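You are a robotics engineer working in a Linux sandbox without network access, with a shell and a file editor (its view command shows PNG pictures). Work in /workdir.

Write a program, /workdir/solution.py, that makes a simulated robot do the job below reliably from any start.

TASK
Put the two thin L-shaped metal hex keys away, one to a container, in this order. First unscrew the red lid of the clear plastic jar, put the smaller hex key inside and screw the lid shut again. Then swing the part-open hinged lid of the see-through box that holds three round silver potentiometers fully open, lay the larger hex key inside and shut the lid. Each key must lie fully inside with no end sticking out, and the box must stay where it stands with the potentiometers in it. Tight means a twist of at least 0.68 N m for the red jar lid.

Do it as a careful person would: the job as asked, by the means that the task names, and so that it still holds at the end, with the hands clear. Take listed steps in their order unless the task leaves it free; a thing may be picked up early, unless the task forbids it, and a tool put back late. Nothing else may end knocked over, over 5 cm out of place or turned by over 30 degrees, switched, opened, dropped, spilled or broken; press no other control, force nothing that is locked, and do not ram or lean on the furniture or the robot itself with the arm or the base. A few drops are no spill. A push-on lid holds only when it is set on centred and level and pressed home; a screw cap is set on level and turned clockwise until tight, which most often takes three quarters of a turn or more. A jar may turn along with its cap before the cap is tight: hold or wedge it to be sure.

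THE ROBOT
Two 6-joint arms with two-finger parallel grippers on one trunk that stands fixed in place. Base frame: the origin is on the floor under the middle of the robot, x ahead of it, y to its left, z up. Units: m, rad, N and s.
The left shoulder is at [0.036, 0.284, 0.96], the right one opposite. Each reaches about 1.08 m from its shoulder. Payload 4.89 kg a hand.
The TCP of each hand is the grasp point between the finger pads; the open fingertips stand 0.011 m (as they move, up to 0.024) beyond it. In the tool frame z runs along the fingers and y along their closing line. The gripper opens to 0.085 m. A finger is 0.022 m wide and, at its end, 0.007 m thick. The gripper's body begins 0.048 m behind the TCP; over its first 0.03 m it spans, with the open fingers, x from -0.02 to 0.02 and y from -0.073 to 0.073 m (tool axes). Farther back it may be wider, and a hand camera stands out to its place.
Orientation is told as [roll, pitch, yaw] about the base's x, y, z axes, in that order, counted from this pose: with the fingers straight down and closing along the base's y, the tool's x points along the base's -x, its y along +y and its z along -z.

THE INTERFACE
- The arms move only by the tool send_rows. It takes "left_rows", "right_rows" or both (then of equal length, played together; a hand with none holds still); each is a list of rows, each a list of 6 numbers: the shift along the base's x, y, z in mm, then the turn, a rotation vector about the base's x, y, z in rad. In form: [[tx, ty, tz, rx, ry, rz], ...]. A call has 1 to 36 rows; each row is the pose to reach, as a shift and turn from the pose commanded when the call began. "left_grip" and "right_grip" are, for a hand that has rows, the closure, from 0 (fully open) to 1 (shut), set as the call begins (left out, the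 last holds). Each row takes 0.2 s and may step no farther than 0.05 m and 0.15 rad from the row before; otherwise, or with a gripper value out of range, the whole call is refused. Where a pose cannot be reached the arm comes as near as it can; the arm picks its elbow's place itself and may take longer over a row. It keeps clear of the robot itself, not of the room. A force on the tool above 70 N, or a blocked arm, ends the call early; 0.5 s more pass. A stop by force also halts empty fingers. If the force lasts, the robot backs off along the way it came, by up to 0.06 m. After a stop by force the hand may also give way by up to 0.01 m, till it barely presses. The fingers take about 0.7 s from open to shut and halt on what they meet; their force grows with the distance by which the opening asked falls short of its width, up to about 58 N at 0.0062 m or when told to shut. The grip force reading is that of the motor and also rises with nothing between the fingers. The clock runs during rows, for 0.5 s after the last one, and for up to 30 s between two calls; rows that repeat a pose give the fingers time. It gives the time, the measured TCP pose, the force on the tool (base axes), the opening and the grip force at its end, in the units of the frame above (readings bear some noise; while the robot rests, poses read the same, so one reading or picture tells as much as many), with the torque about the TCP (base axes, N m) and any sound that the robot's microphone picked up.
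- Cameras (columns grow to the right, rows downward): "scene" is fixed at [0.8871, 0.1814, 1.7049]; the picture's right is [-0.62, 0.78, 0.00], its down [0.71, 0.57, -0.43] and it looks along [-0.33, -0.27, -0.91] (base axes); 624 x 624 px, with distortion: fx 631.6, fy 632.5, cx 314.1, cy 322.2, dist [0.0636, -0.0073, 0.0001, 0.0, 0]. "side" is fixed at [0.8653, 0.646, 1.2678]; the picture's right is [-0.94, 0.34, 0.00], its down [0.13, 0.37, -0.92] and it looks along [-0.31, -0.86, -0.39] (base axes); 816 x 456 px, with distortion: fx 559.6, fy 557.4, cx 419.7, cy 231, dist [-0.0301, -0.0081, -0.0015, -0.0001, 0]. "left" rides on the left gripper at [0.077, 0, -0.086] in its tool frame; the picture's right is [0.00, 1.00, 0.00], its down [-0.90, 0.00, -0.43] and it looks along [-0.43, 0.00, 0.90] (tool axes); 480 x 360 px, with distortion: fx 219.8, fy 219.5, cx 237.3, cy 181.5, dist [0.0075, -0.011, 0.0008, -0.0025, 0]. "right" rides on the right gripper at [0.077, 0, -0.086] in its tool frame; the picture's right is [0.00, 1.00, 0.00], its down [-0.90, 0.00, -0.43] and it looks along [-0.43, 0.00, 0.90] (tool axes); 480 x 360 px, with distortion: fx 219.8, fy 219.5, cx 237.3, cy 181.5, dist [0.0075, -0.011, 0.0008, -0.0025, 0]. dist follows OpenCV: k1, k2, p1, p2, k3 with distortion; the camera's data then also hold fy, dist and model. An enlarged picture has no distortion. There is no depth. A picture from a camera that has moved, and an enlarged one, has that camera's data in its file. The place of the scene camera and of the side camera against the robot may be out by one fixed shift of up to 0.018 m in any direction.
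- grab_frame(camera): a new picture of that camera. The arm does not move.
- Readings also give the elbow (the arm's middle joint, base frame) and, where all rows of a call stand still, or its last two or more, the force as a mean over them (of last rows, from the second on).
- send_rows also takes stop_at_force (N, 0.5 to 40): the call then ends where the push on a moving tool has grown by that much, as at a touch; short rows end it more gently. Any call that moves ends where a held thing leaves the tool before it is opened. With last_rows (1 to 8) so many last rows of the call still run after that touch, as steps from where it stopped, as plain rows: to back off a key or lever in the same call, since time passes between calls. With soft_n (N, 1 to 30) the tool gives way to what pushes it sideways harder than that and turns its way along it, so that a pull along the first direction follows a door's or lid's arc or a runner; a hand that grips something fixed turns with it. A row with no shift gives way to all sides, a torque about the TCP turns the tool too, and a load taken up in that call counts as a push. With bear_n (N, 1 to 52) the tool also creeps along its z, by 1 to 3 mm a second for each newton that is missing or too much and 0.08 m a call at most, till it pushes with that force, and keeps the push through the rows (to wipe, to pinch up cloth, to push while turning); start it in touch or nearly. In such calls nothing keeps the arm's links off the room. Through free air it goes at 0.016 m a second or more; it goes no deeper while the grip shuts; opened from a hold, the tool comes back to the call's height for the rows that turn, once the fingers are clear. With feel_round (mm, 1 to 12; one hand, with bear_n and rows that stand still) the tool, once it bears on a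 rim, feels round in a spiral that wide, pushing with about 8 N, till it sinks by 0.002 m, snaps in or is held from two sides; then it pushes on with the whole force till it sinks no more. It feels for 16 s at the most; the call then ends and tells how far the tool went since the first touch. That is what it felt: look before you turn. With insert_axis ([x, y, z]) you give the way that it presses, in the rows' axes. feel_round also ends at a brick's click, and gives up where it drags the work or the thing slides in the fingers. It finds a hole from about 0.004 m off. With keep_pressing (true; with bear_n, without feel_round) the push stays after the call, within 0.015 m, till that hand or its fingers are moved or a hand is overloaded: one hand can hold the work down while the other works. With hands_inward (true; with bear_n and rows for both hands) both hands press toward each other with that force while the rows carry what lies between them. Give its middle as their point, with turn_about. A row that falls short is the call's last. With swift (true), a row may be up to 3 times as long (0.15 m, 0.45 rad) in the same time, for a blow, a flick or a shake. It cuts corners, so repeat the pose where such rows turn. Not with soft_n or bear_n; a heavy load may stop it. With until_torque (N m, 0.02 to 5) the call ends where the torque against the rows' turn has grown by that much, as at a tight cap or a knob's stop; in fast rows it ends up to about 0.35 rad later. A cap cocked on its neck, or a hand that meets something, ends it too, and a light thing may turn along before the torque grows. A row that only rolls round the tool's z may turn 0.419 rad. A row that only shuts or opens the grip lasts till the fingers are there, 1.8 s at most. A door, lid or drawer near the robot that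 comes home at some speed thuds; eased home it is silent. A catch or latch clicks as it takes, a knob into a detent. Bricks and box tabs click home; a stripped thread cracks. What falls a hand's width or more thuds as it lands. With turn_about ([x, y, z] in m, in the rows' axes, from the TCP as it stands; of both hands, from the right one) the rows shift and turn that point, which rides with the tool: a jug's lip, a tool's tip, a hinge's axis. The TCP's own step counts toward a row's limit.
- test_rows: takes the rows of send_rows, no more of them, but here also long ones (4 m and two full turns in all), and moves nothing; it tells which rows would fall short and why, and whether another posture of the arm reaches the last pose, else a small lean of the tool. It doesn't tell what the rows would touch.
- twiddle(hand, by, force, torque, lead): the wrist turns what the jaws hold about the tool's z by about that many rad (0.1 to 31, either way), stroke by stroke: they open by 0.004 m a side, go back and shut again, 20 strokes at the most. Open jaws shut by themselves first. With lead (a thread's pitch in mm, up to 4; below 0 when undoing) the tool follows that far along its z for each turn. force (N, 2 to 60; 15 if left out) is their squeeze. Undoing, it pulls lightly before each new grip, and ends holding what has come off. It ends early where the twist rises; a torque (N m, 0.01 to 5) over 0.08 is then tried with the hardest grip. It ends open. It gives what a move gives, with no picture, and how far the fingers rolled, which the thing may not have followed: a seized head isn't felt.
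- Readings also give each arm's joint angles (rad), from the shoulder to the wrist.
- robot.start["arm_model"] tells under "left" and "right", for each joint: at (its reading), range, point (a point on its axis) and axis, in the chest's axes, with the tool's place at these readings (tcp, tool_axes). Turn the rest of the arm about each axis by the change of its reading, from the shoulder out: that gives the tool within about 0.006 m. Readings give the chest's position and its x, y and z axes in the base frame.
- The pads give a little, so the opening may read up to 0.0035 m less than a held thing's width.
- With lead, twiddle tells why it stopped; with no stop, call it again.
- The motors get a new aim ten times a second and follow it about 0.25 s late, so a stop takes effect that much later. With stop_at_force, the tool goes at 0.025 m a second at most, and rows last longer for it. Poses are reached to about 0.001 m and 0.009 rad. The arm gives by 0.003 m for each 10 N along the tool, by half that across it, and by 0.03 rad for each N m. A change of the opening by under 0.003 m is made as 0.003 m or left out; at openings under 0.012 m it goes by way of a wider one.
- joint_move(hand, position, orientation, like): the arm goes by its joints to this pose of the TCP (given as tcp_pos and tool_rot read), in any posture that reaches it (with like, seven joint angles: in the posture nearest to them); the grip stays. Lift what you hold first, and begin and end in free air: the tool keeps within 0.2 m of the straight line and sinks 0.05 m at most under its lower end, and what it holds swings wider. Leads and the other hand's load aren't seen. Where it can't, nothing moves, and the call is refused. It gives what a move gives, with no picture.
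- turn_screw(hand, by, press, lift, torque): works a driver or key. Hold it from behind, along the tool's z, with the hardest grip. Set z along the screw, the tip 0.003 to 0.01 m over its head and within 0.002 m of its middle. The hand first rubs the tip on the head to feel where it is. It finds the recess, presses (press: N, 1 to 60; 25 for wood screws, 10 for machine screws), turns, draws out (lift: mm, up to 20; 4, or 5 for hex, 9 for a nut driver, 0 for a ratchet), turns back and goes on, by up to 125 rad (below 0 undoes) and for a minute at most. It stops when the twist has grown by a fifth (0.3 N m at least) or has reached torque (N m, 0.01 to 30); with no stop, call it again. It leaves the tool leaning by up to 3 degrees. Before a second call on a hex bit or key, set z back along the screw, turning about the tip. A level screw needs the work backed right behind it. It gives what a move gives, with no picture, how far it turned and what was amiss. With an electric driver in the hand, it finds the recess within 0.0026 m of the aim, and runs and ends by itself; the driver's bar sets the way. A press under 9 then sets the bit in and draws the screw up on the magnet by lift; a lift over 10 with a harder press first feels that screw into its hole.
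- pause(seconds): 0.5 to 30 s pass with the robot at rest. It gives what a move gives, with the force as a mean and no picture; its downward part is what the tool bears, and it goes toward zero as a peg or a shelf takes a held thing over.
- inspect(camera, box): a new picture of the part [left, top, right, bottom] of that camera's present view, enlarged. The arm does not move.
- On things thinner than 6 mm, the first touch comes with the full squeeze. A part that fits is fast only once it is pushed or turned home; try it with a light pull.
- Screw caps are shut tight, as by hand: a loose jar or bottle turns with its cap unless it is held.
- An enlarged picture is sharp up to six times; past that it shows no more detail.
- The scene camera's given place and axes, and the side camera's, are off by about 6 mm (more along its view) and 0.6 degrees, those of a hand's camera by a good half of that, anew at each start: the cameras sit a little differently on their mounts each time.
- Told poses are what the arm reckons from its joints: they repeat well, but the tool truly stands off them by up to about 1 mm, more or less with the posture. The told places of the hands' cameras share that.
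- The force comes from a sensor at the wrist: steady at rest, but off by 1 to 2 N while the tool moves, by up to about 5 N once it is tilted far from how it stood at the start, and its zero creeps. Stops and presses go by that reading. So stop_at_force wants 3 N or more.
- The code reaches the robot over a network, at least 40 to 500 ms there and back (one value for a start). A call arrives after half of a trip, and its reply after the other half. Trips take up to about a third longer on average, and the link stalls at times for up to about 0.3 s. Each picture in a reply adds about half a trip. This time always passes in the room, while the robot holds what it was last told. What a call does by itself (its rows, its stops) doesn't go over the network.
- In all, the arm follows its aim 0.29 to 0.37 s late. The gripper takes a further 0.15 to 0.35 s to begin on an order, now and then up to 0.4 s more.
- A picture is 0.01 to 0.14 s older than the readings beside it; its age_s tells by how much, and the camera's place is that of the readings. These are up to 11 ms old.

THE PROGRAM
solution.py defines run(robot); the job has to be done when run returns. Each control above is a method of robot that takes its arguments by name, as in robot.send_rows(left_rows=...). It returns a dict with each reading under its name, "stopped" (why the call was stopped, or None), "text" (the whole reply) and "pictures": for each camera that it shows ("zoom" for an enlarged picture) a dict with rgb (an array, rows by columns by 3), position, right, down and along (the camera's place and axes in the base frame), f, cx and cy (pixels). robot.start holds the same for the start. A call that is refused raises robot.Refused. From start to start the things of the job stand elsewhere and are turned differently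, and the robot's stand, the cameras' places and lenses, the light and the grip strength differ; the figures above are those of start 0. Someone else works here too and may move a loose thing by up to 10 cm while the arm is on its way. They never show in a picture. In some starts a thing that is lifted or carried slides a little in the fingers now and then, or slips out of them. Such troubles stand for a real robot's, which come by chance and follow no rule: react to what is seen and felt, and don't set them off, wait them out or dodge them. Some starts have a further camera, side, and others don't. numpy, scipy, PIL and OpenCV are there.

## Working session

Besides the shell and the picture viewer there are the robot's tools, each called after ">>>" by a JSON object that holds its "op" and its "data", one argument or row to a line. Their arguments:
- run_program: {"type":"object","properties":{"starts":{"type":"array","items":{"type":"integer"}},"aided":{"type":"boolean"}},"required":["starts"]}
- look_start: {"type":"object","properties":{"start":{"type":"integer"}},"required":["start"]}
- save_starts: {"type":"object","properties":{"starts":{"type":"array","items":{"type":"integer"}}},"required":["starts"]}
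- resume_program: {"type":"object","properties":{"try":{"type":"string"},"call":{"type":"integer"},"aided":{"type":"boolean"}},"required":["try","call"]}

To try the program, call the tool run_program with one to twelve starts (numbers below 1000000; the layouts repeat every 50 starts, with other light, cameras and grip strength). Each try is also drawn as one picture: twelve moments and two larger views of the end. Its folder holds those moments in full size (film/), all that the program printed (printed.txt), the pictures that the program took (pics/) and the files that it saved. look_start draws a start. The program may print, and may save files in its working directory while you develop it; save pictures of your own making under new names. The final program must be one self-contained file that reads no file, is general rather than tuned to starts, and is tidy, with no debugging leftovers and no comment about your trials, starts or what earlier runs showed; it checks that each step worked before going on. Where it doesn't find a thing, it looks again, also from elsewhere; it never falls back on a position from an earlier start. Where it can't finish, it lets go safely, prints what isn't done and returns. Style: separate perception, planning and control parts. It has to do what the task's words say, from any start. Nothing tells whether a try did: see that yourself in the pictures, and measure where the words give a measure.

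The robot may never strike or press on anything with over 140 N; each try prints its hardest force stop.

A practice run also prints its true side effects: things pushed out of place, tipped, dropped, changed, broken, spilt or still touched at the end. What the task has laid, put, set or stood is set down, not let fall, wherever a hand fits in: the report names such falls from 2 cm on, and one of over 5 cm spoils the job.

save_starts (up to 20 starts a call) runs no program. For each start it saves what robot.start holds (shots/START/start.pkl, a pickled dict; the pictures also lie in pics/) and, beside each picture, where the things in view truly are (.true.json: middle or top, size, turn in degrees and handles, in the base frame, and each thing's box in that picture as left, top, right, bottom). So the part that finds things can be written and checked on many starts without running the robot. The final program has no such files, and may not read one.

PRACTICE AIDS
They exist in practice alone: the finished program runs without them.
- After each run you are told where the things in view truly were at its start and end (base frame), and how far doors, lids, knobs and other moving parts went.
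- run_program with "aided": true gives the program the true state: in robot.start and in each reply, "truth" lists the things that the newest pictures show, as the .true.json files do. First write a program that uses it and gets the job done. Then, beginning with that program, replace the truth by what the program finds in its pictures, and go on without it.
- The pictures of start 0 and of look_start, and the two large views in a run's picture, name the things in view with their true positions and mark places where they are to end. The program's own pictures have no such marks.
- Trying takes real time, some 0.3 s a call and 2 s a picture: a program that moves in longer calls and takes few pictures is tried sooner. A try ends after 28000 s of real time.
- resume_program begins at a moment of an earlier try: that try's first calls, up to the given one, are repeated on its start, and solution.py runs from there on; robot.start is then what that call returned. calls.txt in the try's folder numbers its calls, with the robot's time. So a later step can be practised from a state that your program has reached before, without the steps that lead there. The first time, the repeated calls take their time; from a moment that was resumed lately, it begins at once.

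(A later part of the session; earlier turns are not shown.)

```bash
cd /workdir && wc -l src/*.py dev/*.py && cat src/00_header.py src/10_geometry.py src/15_shapes.py
```

```text
   16 src/00_header.py
  113 src/10_geometry.py
   92 src/15_shapes.py
   78 src/20_view.py
   81 src/21_survey.py
   66 src/30_chain.py
   99 src/31_routes.py
  112 src/40_control.py
   12 dev/build.py
   43 dev/d1.py
   35 dev/e1.py
   35 dev/e2.py
   41 dev/e3.py
   57 dev/e4.py
   37 dev/e5.py
   43 dev/e6.py
   17 dev/gr.py
   13 dev/k1.py
   16 dev/layouts.py
  109 dev/lib.py
   14 dev/mont.py
   26 dev/off.py
   27 dev/rec.py
   13 dev/rect.py
   15 dev/t_chain.py
 1210 total
"""Puts the small hex key into the screw jar and the large one into the hinged parts box.

Perception turns pictures into places, planning turns places into poses of the hands, control moves
the robot, and the job at the end strings the steps together and checks each of them.
All measures are in m, rad and N, and in the base frame unless told otherwise.
"""
import itertools
import math
from math import radians
from typing import NamedTuple

import cv2
import numpy as np
from scipy import ndimage, optimize, spatial
from scipy.spatial.transform import Rotation

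# ======================================================================================
# Geometry
# ======================================================================================

UP = np.array([0.0, 0.0, 1.0])
TOOL_DOWN = np.diag([-1.0, 1.0, -1.0])


class Trouble(Exception):
    """A step did not work out; the caller may look again and retry."""


class Pose(NamedTuple):
    """A place p and axes R (as columns). Both may have leading dimensions, to hold many poses."""
    p: np.ndarray
    R: np.ndarray

    def apply(self, points):
        points = np.asarray(points, float)
        if self.p.ndim == 1:
            return points @ self.R.T + self.p
        return points @ self.R.swapaxes(-1, -2) + self.p[..., None, :]

    def local(self, points):
        return (np.asarray(points) - self.p) @ self.R

    def times(self, other):
        return Pose(self.p + (self.R @ other.p[..., None])[..., 0], self.R @ other.R)

    def inverse(self):
        return Pose(-self.R.T @ self.p, self.R.T)

    def shifted(self, by):
        return Pose(self.p + by, self.R)

    def backed(self, distance):
        return Pose(self.p - distance * self.R[..., 2], self.R)

    def pick(self, index):
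        return Pose(self.p[index], self.R[index])


def stack(poses):
    return Pose(np.array([pose.p for pose in poses]), np.array([pose.R for pose in poses]))


def turn(vector):
    return cv2.Rodrigues(np.asarray(vector, float))[0]


def turn_vector(R):
    return Rotation.from_matrix(R).as_rotvec()


def about_z(angle):
    return turn([0, 0, angle])


def heading(angle):
    return np.stack([np.cos(angle), np.sin(angle), np.zeros_like(angle, float)], -1)


def bearing(vector):
    return np.arctan2(vector[..., 1], vector[..., 0])


def wrap(angle):
    return (angle + math.pi) % math.tau - math.pi


def dot(a, b):
    return (a * b).sum(-1)


def length(vector):
    return np.linalg.norm(vector, axis=-1)


def lift(xy, z):
    """Points of the plane, put at height z."""
    xy = np.asarray(xy, float)[..., :2]
    return np.concatenate([xy, np.broadcast_to(z, xy.shape[:-1])[..., None]], -1)


def apart(a, b):
    """Horizontal distance."""
    return length(np.asarray(a)[..., :2] - np.asarray(b)[..., :2])


def circle(centre, radius, count=48):
    return centre + radius * heading(np.arange(count) * math.tau / count)


def along_line(corners, step):
    """Points at most a step apart along a chain of straight pieces."""
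    corners = np.asarray(corners, float)
    pieces = [np.linspace(a, b, math.ceil(length(b - a) / step), endpoint=False)
              for a, b in zip(corners[:-1], corners[1:])]
    return np.vstack(pieces + [corners[-1:]])


def between(a, b, step, angle_step=0.1):
    """The poses of the straight way from a (left out) to b."""
    shift, rotation = b.p - a.p, turn_vector(b.R @ a.R.T)
    count = max(1, math.ceil(max(length(shift) / step, length(rotation) / angle_step)))
    return [Pose(a.p + shift * t, turn(rotation * t) @ a.R) for t in np.arange(1, count + 1) / count]


def hand_axes(yaw, lean=0.0, toward=None):
    """Tool axes: fingers down and turned by yaw, then leant so that they point toward a heading."""
    toward = yaw if toward is None else toward
    return turn(-lean * heading(toward + math.pi / 2)) @ about_z(yaw) @ TOOL_DOWN

# ======================================================================================
# Shapes of the gripper and of the things of the job
# ======================================================================================

FULL_OPENING = 0.085
PAD_HALF_WIDTH, PAD_THICKNESS = 0.011, 0.0068
CAMERA_IN_TOOL = np.array([0.077, 0.0, -0.086])


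def fingertip(opening):
    """How far the fingertips stand beyond the TCP."""
    return math.sqrt(0.0575 ** 2 - (opening / 2 - 0.0057) ** 2) - 0.033


def finger_points(opening, side):
    """The skin of one finger with its links, in the tool frame."""
    y, z = opening / 2, fingertip(opening)
    outline = along_line([(y, z - 0.037), (y, z), (y + PAD_THICKNESS, z), (y + PAD_THICKNESS, z - 0.007),
                          (y + 0.013, z - 0.007), (y + 0.013, z - 0.033), (y + 0.031, z - 0.043),
                          (y + 0.031, z - 0.052), (0.074, -0.06), (0.074, -0.095), (0.037, -0.1)], 0.008)
    half_width = np.interp(z - outline[:, 1], [0.033, 0.043, 0.08], [PAD_HALF_WIDTH, 0.014, 0.02])
    return np.vstack([np.column_stack([share * half_width, side * outline[:, 0], outline[:, 1]])
                      for share in (-1, -0.33, 0.33, 1)])


def hand_points(opening):
    """The skin of the whole hand with its camera, in the tool frame."""
    camera = along_line([(0.037, -0.122), (0.073, -0.117), (0.097, -0.103), (0.088, -0.082), (0.064, -0.096)], 0.012)
    socket = along_line([(-0.03, -0.082), (-0.053, -0.082), (-0.053, -0.119)], 0.012)
    sides = [np.insert(np.vstack([camera, socket]), 1, y, axis=1) for y in (-0.015, 0.0, 0.015)]
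    housing = [circle(z * UP, radius, 14) for z, radius in ((-0.048, 0.02), (-0.1, 0.039), (-0.125, 0.039))]
    return np.vstack([finger_points(opening, -1), finger_points(opening, 1), *sides, *housing])


def hand_silhouette(opening):
    """Convex pieces of the hand that hide part of its own camera's picture, in the tool frame."""
    fingers = [finger_points(opening, side) for side in (-1, 1)]
    tips = [points[points[:, 2] > fingertip(opening) - 0.04] for points in fingers]
    roots = np.vstack([points[points[:, 2] < fingertip(opening) - 0.03] for points in fingers])
    return [np.vstack([part + 0.003 * shift for shift in circle(0 * UP, 1, 4)]) for part in (*tips, roots)]


JAR_RADIUS, JAR_HEIGHT, JAR_FLOOR, NECK_RADIUS = 0.040, 0.086, 0.004, 0.031
RING_RADIUS, RING_HEIGHT = 0.0355, 0.069
LID_RADIUS, LID_HEIGHT, SHUT_JAR_HEIGHT = 0.0365, 0.018, 0.089

# The box's frame stands on the bench under its middle; x points to the hinge, y runs along the hinge.
BOX_HALF = np.array([0.031, 0.0525])
BOX_HEIGHT, BOX_WALL = 0.036, 0.0025
HINGE = np.array([0.031, 0.0, 0.037])
FLAP_LENGTH, FLAP_TAB, FLAP_OPEN = 0.062, 0.006, radians(120)
POT_PITCH, POT_OFFSET, POT_RADIUS, POT_HEIGHT, SHAFT_HEIGHT = 0.0313, 0.003, 0.012, 0.016, 0.032


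class KeySize(NamedTuple):
    name: str
    long: float
    short: float
    thick: float


SMALL_KEY = KeySize('small hex key', 0.038, 0.021, 0.003)
LARGE_KEY = KeySize('large hex key', 0.059, 0.027, 0.004)
KEY_BEND = radians(85)


class Key(NamedTuple):
    """A hex key. Its frame sits in the bend, x along the long arm; the short arm is on that side (+1 or -1) of y."""
    size: KeySize
    side: int
    pose: Pose

    def skeleton(self, step=0.004):
        """The middle line in the key's own frame, from the long arm's end to the short arm's."""
        return along_line([(self.size.long, 0, 0), (0, 0, 0), self.size.short * heading(self.side * KEY_BEND)], step)

    @property
    def middle(self):
        return self.pose.apply(self.skeleton().mean(0))


class Box(NamedTuple):
    """The parts box, the angle of its hinged lid (the flap) and the feet of the potentiometers in its frame."""
    pose: Pose
    angle: float
    pots: np.ndarray


def flap_point(angle, radius):
    """The point of the flap's middle line at that distance from the hinge, in the box's frame."""
    return HINGE + radius * np.array([-math.cos(angle), 0.0, math.sin(angle)])
```

```bash
cd /workdir && cat src/20_view.py src/21_survey.py
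```

```text
# ======================================================================================
# Perception: cameras
# ======================================================================================

class View:
    """A picture and its camera. The correction is the camera's true pose in its told frame."""

    def __init__(self, camera, picture, correction, hand=()):
        self.camera, self.rgb = camera, picture['rgb']
        self.told = Pose(np.array(picture['position'], float),
                         np.column_stack([picture['right'], picture['down'], picture['along']]))
        self.correction = correction
        self.focal = np.array([picture['f'], picture.get('fy') or picture['f']])
        self.centre = np.array([picture['cx'], picture['cy']])
        self.distortion = picture.get('dist')
        self.size = np.array(self.rgb.shape[1::-1])
        self.open = np.ones(self.rgb.shape[:2], np.uint8)
        for part in hand:
            outline = cv2.convexHull(self.pixels(self.pose.local(part)).astype(np.int32))
            cv2.fillConvexPoly(self.open, outline, 0)

    @property
    def pose(self):
        return self.told.times(self.correction)

    def pixels(self, local):
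        """Where points of the camera's own frame show in the picture."""
        flat = np.clip(local[..., :2] / np.maximum(local[..., 2:], 1e-3), -1.6, 1.6)
        if self.distortion is not None:
            k1, k2, p1, p2, k3 = self.distortion
            x, y, rr = flat[..., :1], flat[..., 1:], dot(flat, flat)[..., None]
            flat = flat * (1 + rr * (k1 + rr * (k2 + rr * k3)) + 2 * (p1 * y + p2 * x)) + rr * np.array([p2, p1])
        return flat * self.focal + self.centre

    def project(self, points):
        return self.pixels(self.pose.local(points))

    def rays(self, pixels):
        """Directions through pixels, in the base frame."""
        flat = (np.asarray(pixels, float) - self.centre) / self.focal
        for _ in range(4):
            flat = flat + (pixels - self.pixels(lift(flat, 1.0))) / self.focal
        return lift(flat, 1.0) @ self.pose.R.T

    def locate(self, pixels, height):
        """Where the rays through pixels meet a level plane."""
        rays, origin = self.rays(pixels), self.pose.p
        return origin + rays * ((height - origin[2]) / rays[..., 2:])

    def sample(self, points, image=None):
        """The picture's colours at a table of points, and which of these points it shows."""
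        where = self.project(points).astype(np.float32)
        values = cv2.remap(np.float32(self.rgb if image is None else image), where, None, cv2.INTER_LINEAR,
                           borderMode=cv2.BORDER_REPLICATE)
        return values, cv2.remap(self.open, where, None, cv2.INTER_NEAREST) > 0


class Sheet:
    """A level grid of square cells: rows run along x, columns along y."""

    def __init__(self, low, high, cell):
        self.low, self.cell = np.asarray(low, float)[:2], cell
        self.shape = tuple(np.round((np.asarray(high)[:2] - self.low) / cell).astype(int) + 1)

    @classmethod
    def around(cls, centre, reach, cell):
        return cls(centre[:2] - reach, centre[:2] + reach, cell)

    def points(self, height):
        return lift(self.place(np.stack(np.indices(self.shape), -1)), height)

    def place(self, index):
        return self.low + np.asarray(index) * self.cell

    def index(self, points):
        index = np.rint((np.asarray(points)[..., :2] - self.low) / self.cell).astype(int)
        return tuple(np.clip(index[..., axis], 0, self.shape[axis] - 1) for axis in (0, 1))

# ======================================================================================
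# Perception: the bench, and where the cameras truly sit
# ======================================================================================

WORK_AREA = (0.45, -0.6), (1.25, 0.55)


def grain(view, sheet, height):
    """The fine pattern of a level plane as the view shows it, and where it shows it."""
    colours, shown = view.sample(sheet.points(height))
    grey = np.log(colours.mean(-1) + 10)
    shown = cv2.erode(np.uint8(shown), np.ones((7, 7))) > 0
    return np.tanh(40 * (cv2.GaussianBlur(grey, (0, 0), 0.8) - cv2.GaussianBlur(grey, (0, 0), 2.5))) * shown, shown


def guess_bench_height(first, second):
    """The height of the level plane on which two views agree best."""
    sheet = Sheet(*WORK_AREA, 0.004)
    heights = np.arange(0.6, min(first.pose.p[2], second.pose.p[2]) - 0.15, 0.005)
    agreement = [np.mean(np.sign(grain(first, sheet, z)[0] * grain(second, sheet, z)[0])) for z in heights]
    return heights[np.argmax(agreement)]


def peak(scores):
    """The highest place of a table of scores, finer than its cells; None if it lies on the border."""
    row, column = np.unravel_index(scores.argmax(), scores.shape)
    if not (0 < row < scores.shape[0] - 1 and 0 < column < scores.shape[1] - 1):
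        return None
    lines = np.array([scores[row - 1:row + 2, column], scores[row, column - 1:column + 2]])
    return [row, column] + (lines[:, 0] - lines[:, 2]) / (2 * (lines @ [1, -2, 1]) - 1e-9)


def matching_pixels(view, reference, height, search):
    """Pixels of two views that show the same patches of the bench."""
    sheet, half = Sheet(*WORK_AREA, 0.0015), 16
    (pattern, shown), (known, _) = grain(view, sheet, height), grain(reference, sheet, height)
    wide, pairs = half + round(search / sheet.cell), []
    for row, column in itertools.product(*(range(wide, size - wide, 20) for size in sheet.shape)):
        patch = np.s_[row - half:row + half + 1, column - half:column + half + 1]
        if shown[patch].all():
            scores = cv2.matchTemplate(known[row - wide:row + wide + 1, column - wide:column + wide + 1],
                                       pattern[patch], cv2.TM_CCOEFF_NORMED)
            best = peak(scores)
            if best is not None and scores.max() > 0.55 and (scores > scores.max() - 0.15).sum() < 20:
                pairs.append([(row, column), (row, column) + best - (wide - half)])
    points = lift(sheet.place(np.reshape(pairs, (-1, 2, 2))), height)
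    return view.project(points[:, 0]), reference.project(points[:, 1])


def calibrate(views, reference, height):
    """Corrects the cameras so that all views agree on the bench; gives the corrections and its height.

    The unknowns are each camera's shift and turn on its mount, and a small drift of each arm's reckoning.
    """
    cameras = sorted({view.camera for view in views}) + [reference.camera]
    spread = np.repeat([[0.003, 0.006, 0.0007]] * (len(cameras) - 1) + [[0.02, 0.015, 0.0]], 3, axis=1)

    def adopt(values):
        errors = dict(zip(cameras, values[1:].reshape(spread.shape) * spread))
        corrections = {camera: Pose(error[:3], turn(error[3:6])) for camera, error in errors.items()}
        for view in (*views, reference):
            view.correction = corrections[view.camera]
        return corrections, height + 0.01 * values[0], [errors[view.camera][6:] for view in views]

    def gaps(values, matches):
        _, bench, drifts = adopt(values)
        return 1000 * np.vstack([(view.locate(own, bench - drift[2]) + drift - reference.locate(known, bench))[:, :2]
                                 for view, drift, (own, known) in zip(views, drifts, matches)])

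    values = np.zeros(1 + spread.size)
    for search, tolerance in ((0.05, 2.0), (0.009, 0.7)):
        bench = adopt(values)[1]
        matches = [matching_pixels(view, reference, bench, search) for view in views]
        if sum(len(own) for own, _ in matches) < 40:
            raise Trouble('the cameras show too little of the bench in common')
        for _ in range(6):
            weights = 0.5 / np.hypot(1, length(gaps(values, matches)) / tolerance)[:, None]
            values = optimize.least_squares(lambda trial: np.r_[(weights * gaps(trial, matches)).ravel(), trial[1:]],
                                            values, method='lm').x
    return adopt(values)[:2]
```

```bash
cd /workdir && cat src/30_chain.py src/31_routes.py src/40_control.py
```

```text
# ======================================================================================
# Planning: reach, clearance and routes
# ======================================================================================

class Chain:
    """Kinematics of one arm in closed form.

    Its angles are pan, three pitches, wrist swing and roll. The wrist is either in its usual posture
    or flipped, which keeps it high when the fingers point sideways.
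    """
    LEAST_BEND, MOST_ROLL = 0.3, 2.95

    def __init__(self, model, chest):
        real = [index for index, axis in enumerate(model['axis']) if length(axis) > 0]
        points, axes = np.array(model['point'])[real] + chest, np.array(model['axis'])[real]
        tool = Pose(np.array(model['tcp']) + chest, np.array(model['tool_axes']).T)
        self.base = points[0]
        self.upper, self.fore = (length(np.cross(points[i + 1] - points[i], axes[1])) for i in (1, 2))
        self.offset = dot(points[4] - points[0], axes[1])
        self.link = abs(dot(points[5] - points[4], axes[4]))
        self.hand = length(np.cross(tool.p - points[4], axes[4]))
        self._real, self._readings, self._angles = real, np.array(model['at']), self.solve(tool)[0]
        self._signs = np.sign(dot(axes, [UP, *[axes[1]] * 3, heading(self._angles[0]), tool.R[:, 2]]))

    def solve(self, pose, flipped=False):
        """The angles for a pose, and whether they are within reach."""
        fingers = pose.R[..., 2]
        wrist = pose.p - self.hand * fingers - self.base
        pan = bearing(wrist) - np.arcsin(np.clip(self.offset / apart(wrist, 0 * UP), -1, 1))
        ahead, aside = heading(pan), heading(pan + math.pi / 2)
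        link = np.cross(fingers, aside) * (-1 if flipped else 1)
        link /= length(link)[..., None]
        out, high = dot(wrist - self.link * link, ahead), (wrist - self.link * link)[..., 2]
        bend = np.arccos(np.clip((out ** 2 + high ** 2 - self.upper ** 2 - self.fore ** 2)
                                 / (2 * self.upper * self.fore), -1, 1))
        pitch = np.arctan2(out, high) - np.arctan2(self.fore * np.sin(bend), self.upper + self.fore * np.cos(bend))
        nod = np.arctan2(dot(link, ahead), link[..., 2]) % math.tau - pitch - bend
        swing = np.arcsin(dot(fingers, aside))
        roll = np.arctan2(-dot(pose.R[..., 0], np.cross(fingers, link)), -dot(pose.R[..., 0], link))
        angles = np.stack([pan, pitch, bend, nod, math.pi - swing if flipped else swing, roll], -1)
        return angles, (bend > self.LEAST_BEND) & (abs(roll) < self.MOST_ROLL) & (abs(swing) < 1.1)

    def place(self, angles):
        """The tool's poses for rows of angles, and the centres of balls that cover the arm."""
        pan, pitch, bend, nod, swing, roll = (angles[..., [i]] for i in range(6))
        ahead, aside = heading(pan[..., 0]), heading(pan[..., 0] + math.pi / 2)
        upper, fore, link = (np.sin(a) * ahead + np.cos(a) * UP for a in (pitch, pitch + bend, pitch + bend + nod))
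        fingers = np.cos(swing) * np.cross(aside, link) + np.sin(swing) * aside
        x_axis = -np.cos(roll) * link - np.sin(roll) * np.cross(fingers, link)
        elbow = self.base + self.upper * upper
        fore_end = elbow + self.fore * fore
        wrist = fore_end + self.offset * aside + self.link * link
        balls = [elbow + share * self.fore * fore for share in (0, 0.25, 0.5, 0.75, 1)]
        balls += [fore_end + share * self.offset * aside for share in (0.5, 1)]
        balls += [wrist + share * self.link * link for share in (-1.3, -0.5)]
        balls += [wrist + depth * fingers for depth in (-0.03, 0.02, 0.07)]
        tool = Pose(wrist + self.hand * fingers, np.stack([x_axis, np.cross(fingers, x_axis), fingers], -1))
        return tool, np.stack(balls, -2)

    def readings(self, angles):
        """The robot's own joint readings for these angles."""
        readings = self._readings.copy()
        readings[self._real] += self._signs * (angles - self._angles)
        readings[-2:] = wrap(readings[-2:])
        return readings

class Relief:
    """How high things stand on the bench: the surveyed clutter, and posts (x, y, top, radius) for all else."""
    CELL = 0.001

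    def __init__(self, ground, posts):
        self.ground, self.posts = ground, posts[np.argsort(posts[:, 2])]
        self.sheet = Sheet(*WORK_AREA, self.CELL)
        self._widened = {}

    def _heights(self, margin):
        if margin not in self._widened:
            heights = np.zeros(self.sheet.shape, np.float32)
            for x, y, top, radius in self.posts:
                row, column = (np.array([x, y]) - self.sheet.low) / self.CELL
                cv2.circle(heights, (round(8 * column), round(8 * row)), round(8 * (radius + margin) / self.CELL),
                           float(top), cv2.FILLED, shift=3)
            self._widened[margin] = heights, self.ground.clutter(margin)
        return self._widened[margin]

    def room(self, points, margin):
        """How far each set of points may sink before it comes within the margin of a thing."""
        posts, clutter = self._heights(margin)
        tops = np.maximum(posts[self.sheet.index(points)], clutter[self.ground.sheet.index(points)])
        return (points[..., 2] - tops).min(-1) - margin


ARM_RADIUS = 0.06
ARM_SKIN = np.vstack([circle(0 * UP, ARM_RADIUS, 8), circle(-0.7 * ARM_RADIUS * UP, 0.7 * ARM_RADIUS, 6)])
MARGINS = (0.003, 0.008, 0.016)


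def post_rows(points, radius):
    points = np.reshape(points, (-1, 3))
    return np.column_stack([points, np.full(len(points), radius)])


def arm_posts(arm):
    balls = arm.chain.place(arm.chain.solve(arm.pose, arm.flipped)[0])[1]
    return np.vstack([post_rows(arm.pose.apply(hand_points(arm.opening)), 0.005),
                      post_rows(balls + ARM_RADIUS * UP, ARM_RADIUS)])


def margin_of(arm, relief, poses, skin, flipped=False):
    """For each pose the widest of the margins that hand and arm keep there; 0 if none or out of reach."""
    angles, reachable = arm.chain.solve(poses, flipped)
    limbs = arm.chain.place(angles)[1][..., None, :] + ARM_SKIN
    points = np.concatenate([poses.apply(skin), limbs.reshape(*limbs.shape[:-3], -1, 3)], -2)
    return reachable * np.max([margin * (relief.room(points, margin) > 0) for margin in MARGINS], 0)


def raised(arm, pose, level):
    """The pose brought up to a level, and drawn toward the shoulder as far as the reach demands."""
    inward = heading(bearing(arm.chain.base - pose.p))
    for pull in np.arange(0, 0.3, 0.02):
        via = Pose(lift(pose.p + pull * inward, max(level, pose.p[2])), pose.R)
        if arm.chain.solve(via, arm.flipped)[1]:
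            break
    return via


def plan_route(arm, relief, goal):
    """The rows of a free way to the goal: as low as may be, so that nothing carried can fall far."""
    bench, start = relief.ground.height, arm.pose
    if not arm.chain.solve(goal, arm.flipped)[1]:
        raise Trouble(f'the {arm.side} arm does not reach {goal.p.round(3)}')
    skin = np.vstack([hand_points(arm.opening), arm.load])
    for margin, rise in itertools.product(MARGINS[::-1], (0.0, 0.1, 0.14, 0.18, 0.24, 0.3)):
        corners = stack([start, raised(arm, start, bench + rise), raised(arm, goal, bench + rise), goal])
        poses = arm.chain.place(along_line(arm.chain.solve(corners, arm.flipped)[0], 0.012))[0]
        from_ends = np.minimum(length(poses.p - start.p), length(poses.p - goal.p))
        needed = np.where(from_ends < 0.025, MARGINS[0], margin) * (length(poses.p - start.p) > 0.01)
        above_bench = poses.apply(skin)[..., 2].min(-1) - bench > needed - 0.002
        if (above_bench & (margin_of(arm, relief, poses, skin, arm.flipped) >= needed)).all():
            return thinned(poses, 0.025 if len(arm.load) else 0.04)
    raise Trouble(f'no free way for the {arm.side} arm to {goal.p.round(3)}')


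def thinned(poses, step, angle_step=0.11):
    """Rows out of closely spaced poses; they start and end gently."""
    turns = Rotation.from_matrix(poses.R[1:] @ poses.R[:-1].swapaxes(1, 2)).magnitude()
    spent = np.cumsum(np.r_[0, np.maximum(length(np.diff(poses.p, axis=0)) / step, turns / angle_step)])
    marks = np.linspace(0, spent[-1], math.ceil(spent[-1] / 0.9) + 2)
    marks = np.r_[marks[1] / 3, marks[1:-1], marks[-1] - marks[1] / 3, marks[-1]]
    return [poses.pick(min(index, len(spent) - 1)) for index in np.searchsorted(spent, marks)]


def plan_vantage(arm, relief, target, yaw=None, distance=0.11):
    """(cost, pose) from which the hand's camera sees the target freely, turned as near to a yaw as may be."""
    outward = bearing(target - arm.chain.base)
    yaw = outward if yaw is None else yaw
    options = list(itertools.product(np.radians(np.arange(-180, 180, 20)), np.radians([0, 12, 24, 36]), (0, 0.04)))
    poses = stack([Pose(target, hand_axes(yaw + swing, lean, outward)).times(
        Pose(np.array([-0.035, 0.0, -distance - farther]), np.eye(3))) for swing, lean, farther in options])
    eye = poses.apply(CAMERA_IN_TOOL[None])
    sight = eye + np.linspace(0, 0.85, 30)[:, None] * (target - eye)
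    cost = abs(np.array(options)) @ [0.5, 2.0, 8.0] + 2.0 * (relief.room(sight, MARGINS[1]) < 0)
    cost[margin_of(arm, relief, poses, hand_points(FULL_OPENING)) < MARGINS[-1]] = np.inf
    return cost.min(), poses.pick(cost.argmin())

# ======================================================================================
# Control
# ======================================================================================

class Arm:
    """One arm with its gripper."""
    ROWS_A_CALL = 24

    def __init__(self, rig, side):
        self.rig, self.side = rig, side
        self.chain = Chain(rig.readings['arm_model'][side], np.array(rig.readings['chest position']))
        self.flipped = False
        self.load = np.zeros((0, 3))

    def _reading(self, name):
        return np.array(self.rig.readings[f'{self.side}_{name}'], float)

    @property
    def pose(self):
        return Pose(self._reading('tcp_pos'),
                    Rotation.from_euler('xyz', self._reading('tool_rot')).as_matrix() @ TOOL_DOWN)

    @property
    def opening(self):
        return float(np.clip(self._reading('width'), 0, FULL_OPENING))

    @property
    def force(self):
        return self._reading('force')

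    @property
    def torque(self):
        return self._reading('ft_torque')

    def _send(self, rows, **options):
        return self.rig.call('send_rows', **{f'{self.side}_rows': np.array(rows, float).tolist()}, **options)['stopped']

    def follow(self, poses, **options):
        """Runs through the poses and comes to rest; tells why it was stopped, or None."""
        origin, poses = self.pose, list(poses) + [poses[-1]]
        for first in range(0, len(poses), self.ROWS_A_CALL):
            batch = poses[first:first + self.ROWS_A_CALL]
            stopped = self._send([[*1000 * (pose.p - origin.p), *turn_vector(pose.R @ origin.R.T)] for pose in batch],
                                 **options)
            if stopped:
                return stopped
            origin = batch[-1]
        return None

    def move(self, goal, step=0.02, **options):
        return self.follow(between(self.pose, goal, step), **options)

    def nudge(self, shift=(0, 0, 0), spin=0.0, step=0.002, spin_step=0.12, **options):
        """Shifts, and turns about the vertical, from the pose last commanded; for moves in contact."""
        count = max(1, math.ceil(max(length(shift) / step, abs(spin) / spin_step)))
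        shares = np.minimum(np.arange(1, count + 2) / count, 1)
        return self._send(np.outer(shares, [*1000 * np.array(shift), 0, 0, spin]), **options)

    def rest(self):
        """Stands still for a moment, which gives the force as a mean."""
        self._send(np.zeros((3, 6)))

    def set_opening(self, opening):
        self._send(np.zeros((1, 6)), **{f'{self.side}_grip': 1 - opening / FULL_OPENING})
        return self.opening

    def change_posture(self, pose, flipped):
        """Goes by the joints to a pose in free air, with the wrist flipped or not."""
        like = self.chain.readings(self.chain.solve(pose, flipped)[0])
        self.rig.call('joint_move', hand=self.side, position=pose.p.tolist(), like=like.tolist(),
                      orientation=Rotation.from_matrix(pose.R @ TOOL_DOWN).as_euler('xyz').tolist())
        self.flipped = flipped


class Rig:
    """The robot: its two arms, its cameras and its latest readings."""

    def __init__(self, robot):
        self.robot, self.readings = robot, dict(robot.start)
        self.arms = {side: Arm(self, side) for side in ('left', 'right')}
        self.corrections = {camera: Pose(np.zeros(3), np.eye(3)) for camera in robot.start['pictures']}
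        self.first_views = {camera: self._view(camera, picture) for camera, picture in robot.start['pictures'].items()}
        self._mounts = {side: arm.pose.inverse().times(self.first_views[side].told) for side, arm in self.arms.items()}

    def call(self, name, **arguments):
        try:
            reply = getattr(self.robot, name)(**arguments)
        except self.robot.Refused as refusal:
            raise Trouble(f'{name} was refused: {refusal}') from refusal
        self.readings.update(reply)
        return reply

    def _view(self, camera, picture):
        if camera not in self.arms:
            return View(camera, picture, self.corrections[camera])
        arm = self.arms[camera]
        return View(camera, {**picture, 'position': arm.pose.apply(CAMERA_IN_TOOL)}, self.corrections[camera],
                    [arm.pose.apply(part) for part in hand_silhouette(arm.opening)])

    def picture(self, camera):
        return self._view(camera, self.call('grab_frame', camera=camera)['pictures'][camera])

    def close_up(self, camera, target, reach):
        """An enlarged picture of what lies within reach of the target."""
        lens = self.first_views[camera]
        told = self.arms[camera].pose.times(self._mounts[camera]) if camera in self.arms else lens.told
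        local = told.times(self.corrections[camera]).local(target)
        half = np.clip(reach * lens.focal[0] / local[2], lens.size.min() / 12, lens.size.min() / 2 - 1)
        middle = np.clip(lens.pixels(local), half, lens.size - half)
        box = [int(edge) for edge in (*middle - half, *middle + half)]
        return self._view(camera, self.call('inspect', camera=camera, box=box)['pictures']['zoom'])
```

```bash
cd /workdir && cat dev/build.py dev/rec.py dev/d1.py dev/off.py dev/layouts.py
```

```text
import sys
def build(names,out='/workdir/solution.py',extra=()):
    parts=[open(f'/workdir/src/{n}.py').read().strip('\n') for n in names]+[open(f'/workdir/dev/{n}.py').read().strip('\n') for n in extra]
    s=''
    for i,p in enumerate(parts): s+=p+'\n\n\n'
    s=s.rstrip('\n')+'\n'
    if out: open(out,'w').write(s)
    return s
if __name__=='__main__':
    import glob,os
    names=sorted(os.path.basename(f)[:-3] for f in glob.glob('/workdir/src/*.py'))
    s=build(names,extra=sys.argv[1:]); compile(s,'solution.py','exec'); print(len(s.split('\n')),'lines')

# ---- development wrapper (never part of the final file) ----
import pickle as _pk, time as _time
class _Rec:
    def __init__(s, robot):
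        s._r=robot; s.Refused=robot.Refused; s.start=robot.start; s.truth={}; s.log=[]; s.state={}; s.n=0; s.tag=None
        s._see('start',{},robot.start)
    def _see(s,name,kw,o):
        moved=[]
        for x in o.get('truth') or []:
            n=x['name']
            if n in ('volume potentiometer','potentiometer shaft'): continue
            s.truth[n]=x
        s.state.update({k:v for k,v in o.items() if k not in('pictures','truth','text')})
        s.log.append(dict(call=s.n,name=name,kw={k:v for k,v in kw.items() if 'rows' not in k},state={k:v for k,v in s.state.items() if k!='arm_model'},truth=dict(s.truth),tag=getattr(s,'tag',None),
             pictures={c:{k:v for k,v in p.items() if k!='rgb' or KEEP_RGB} for c,p in (o.get('pictures') or {}).items()}))
        if o.get('stopped'): print('      #%d %s STOP %s'%(s.n,name,o['stopped'][:110]))
        extra=[l for l in o.get('text','').split('\n') if any(w in l for w in ('sound','heard','short','click','thud','crack'))]
        if extra: print('      #%d NOTE'%s.n,extra)
    def __getattr__(s,name):
        f=getattr(s._r,name)
        def call(**kw):
            s.n+=1
            o=f(**kw); s._see(name,kw,o); return o
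        return call
    def dump(s): _pk.dump(s.log,open('log.pkl','wb'))
KEEP_RGB=True
class Ground:
    def __init__(s,jar):
        s.height=0.86; s.sheet=Sheet(*WORK_AREA,0.005); P=s.sheet.points(0)-jar
        h=np.zeros(s.sheet.shape,np.float32); h[P[...,0]>0.115]=0.91; h[(P[...,0]>0.14)&(abs(P[...,1]-0.09)<0.1)]=1.09; s.h=h
    def clutter(s,m): return cv2.dilate(s.h,np.ones((1+2*int(m/0.005+0.5),)*2))
def run(robot):
    robot=_Rec(robot)
    try: collect(robot)
    finally: robot.dump()
def collect(robot):
    rig=Rig(robot); T=robot.truth
    jar=np.array(T['plastic jar']['centre']); box=np.array(T['clear parts box']['centre'])
    ground=Ground(jar)
    posts=np.array([[*jar[:2],0.95,0.04]]+[[box[0],box[1]+d,0.95,0.035] for d in(-0.035,0,0.035)])
    other={'left':'right','right':'left'}
    def relief(a): return Relief(ground,np.vstack([posts,arm_posts(rig.arms[other[a.side]])]))
    def go(a,p):
        r=a.follow(plan_route(a,relief(a),p)); e=lambda:((1000*(a.pose.p-p.p)).round(1),(1000*turn_vector(a.pose.R@p.R.T)).round(0))
        a.rest()
    park={s:Pose(np.array([0.45,sg*0.45,1.2]),hand_axes(0)) for s,sg in(('left',1),('right',-1))}
    for s,a in rig.arms.items():
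        a.set_opening(0.02); go(a,park[s])
    robot.tag='scene'; rig.picture('scene')
    for x in(0.70,0.91):
        for y in(-0.27,-0.05,0.17):
            robot.tag='tile'; rig.close_up('scene',np.array([x,y,0.86]),0.16)
    robot.tag='scenebox'; rig.close_up('scene',box+[0.015,0,0],0.09)
    for s,sg in(('left',1),('right',-1)):
        a=rig.arms[s]
        y0=0.10 if sg>0 else -0.20
        for x,y,z,yaw,lean in((0.70,y0+sg*0.04,1.2,0,0),(0.70,y0-sg*0.04,1.2,0,0),(0.74,y0,1.12,-90,0),(0.74,y0-sg*0.04,1.25,-155,35),(0.74,y0+sg*0.04,1.25,-155,35)):
            go(a,Pose(np.array([x,y,z]),hand_axes(sg*radians(yaw),radians(lean),0)))
            robot.tag='survey'; rig.picture(s)
        for n,r in(('small hex key',0.055),('large hex key',0.06),('plastic jar',0.06),('clear parts box',0.085)):
            if n not in T: print('no truth',n); continue
            c=np.array(T[n]['centre'])
            if n=='plastic jar': c[2]=0.949
            cs={k:plan_vantage(b,Relief(ground,posts),c+[0,0,0.0],distance=0.11 if 'key' in n else 0.13) for k,b in rig.arms.items()}
            if min(cs,key=lambda k:cs[k][0]+1e-3*apart(rig.arms[k].chain.base,c))!=s: continue
            go(a,cs[s][1]); robot.tag=n; rig.close_up(s,c,r)
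            if 'box' in n:
                go(a,plan_vantage(a,Relief(ground,posts),c,yaw=-sg*math.pi/2,distance=0.13)[1]); robot.tag='boxside'; rig.close_up(s,c,r)
        go(a,park[s])
import sys,glob,os,pickle,time
sys.path.insert(0,'/workdir/dev')
from build import build
from mont import mont
_names=sorted(os.path.basename(f)[:-3] for f in glob.glob('/workdir/src/*.py'))
open('/tmp/sol_off.py','w').write(build(_names,out=None))
exec(compile(open('/tmp/sol_off.py').read(),'/tmp/sol_off.py','exec'))
np.set_printoptions(precision=4,suppress=True,linewidth=200)
IDENT=Pose(np.zeros(3),np.eye(3))
def load(run,corr=None):
    log=pickle.load(open(f'/workdir/runs/{run}/log.pkl','rb')); out=[]
    for e in log:
        for c,p in e['pictures'].items():
            if 'rgb' not in p: continue
            cam=e['kw'].get('camera',c); st=e['state']; hand=(); tool=None
            if cam in('left','right'):
                tool=Pose(np.array(st[cam+'_tcp_pos']),Rotation.from_euler('xyz',st[cam+'_tool_rot']).as_matrix()@TOOL_DOWN)
                hand=[tool.apply(x) for x in hand_silhouette(max(0,st[cam+'_width']))]
                p={**p,'position':tool.apply(CAMERA_IN_TOOL)}
            v=View(cam,p,(corr or {}).get(cam,IDENT),hand); v.tag=e['tag'] or 'start'; v.truth=e['truth']; v.call=e['call']; v.tool=tool; v.state=st
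            out.append(v)
    return out
def bgr(a): return np.ascontiguousarray(np.clip(a,0,255).astype(np.uint8)[...,::-1])
def topview(a): return np.ascontiguousarray(a[::-1,::-1])
RUNS12=[f'012_start{s}' for s in (8,10,22,26,43,47,15,48,36,11,17,25)]
RUNS13=[f'013_start{s}' for s in (3,27,33,20,42,45)]
import json,glob,pickle,numpy as np
for s in range(60):
    T={}
    seen={}
    for f in glob.glob(f'shots/{s}/pics/*.true.json'):
        cam=f.split('_')[-1].split('.')[0]
        for t in json.load(open(f))['things']:
            T[t['name']]=t
            if 'box' in t: seen.setdefault(t['name'],[]).append(cam[:2])
    st=pickle.load(open(f'shots/{s}/start.pkl','rb'))
    def d(n):
        t=T.get(n)
        if not t: return 'none'
        return '%.3f %6.3f %.3f y%5.0f'%(*t['centre'],t['yaw'])
    l=T['clear box lid']
    print(s,'J',d('plastic jar'),'| s',d('small hex key'),'| B',d('clear parts box'),'lid',l['now'],'| L',d('large hex key'),'|',len(st['pictures']), T['plastic jar']['size'],T['clear parts box']['size'],T['small hex key']['size'][:2],T['large hex key']['size'][:2])
```

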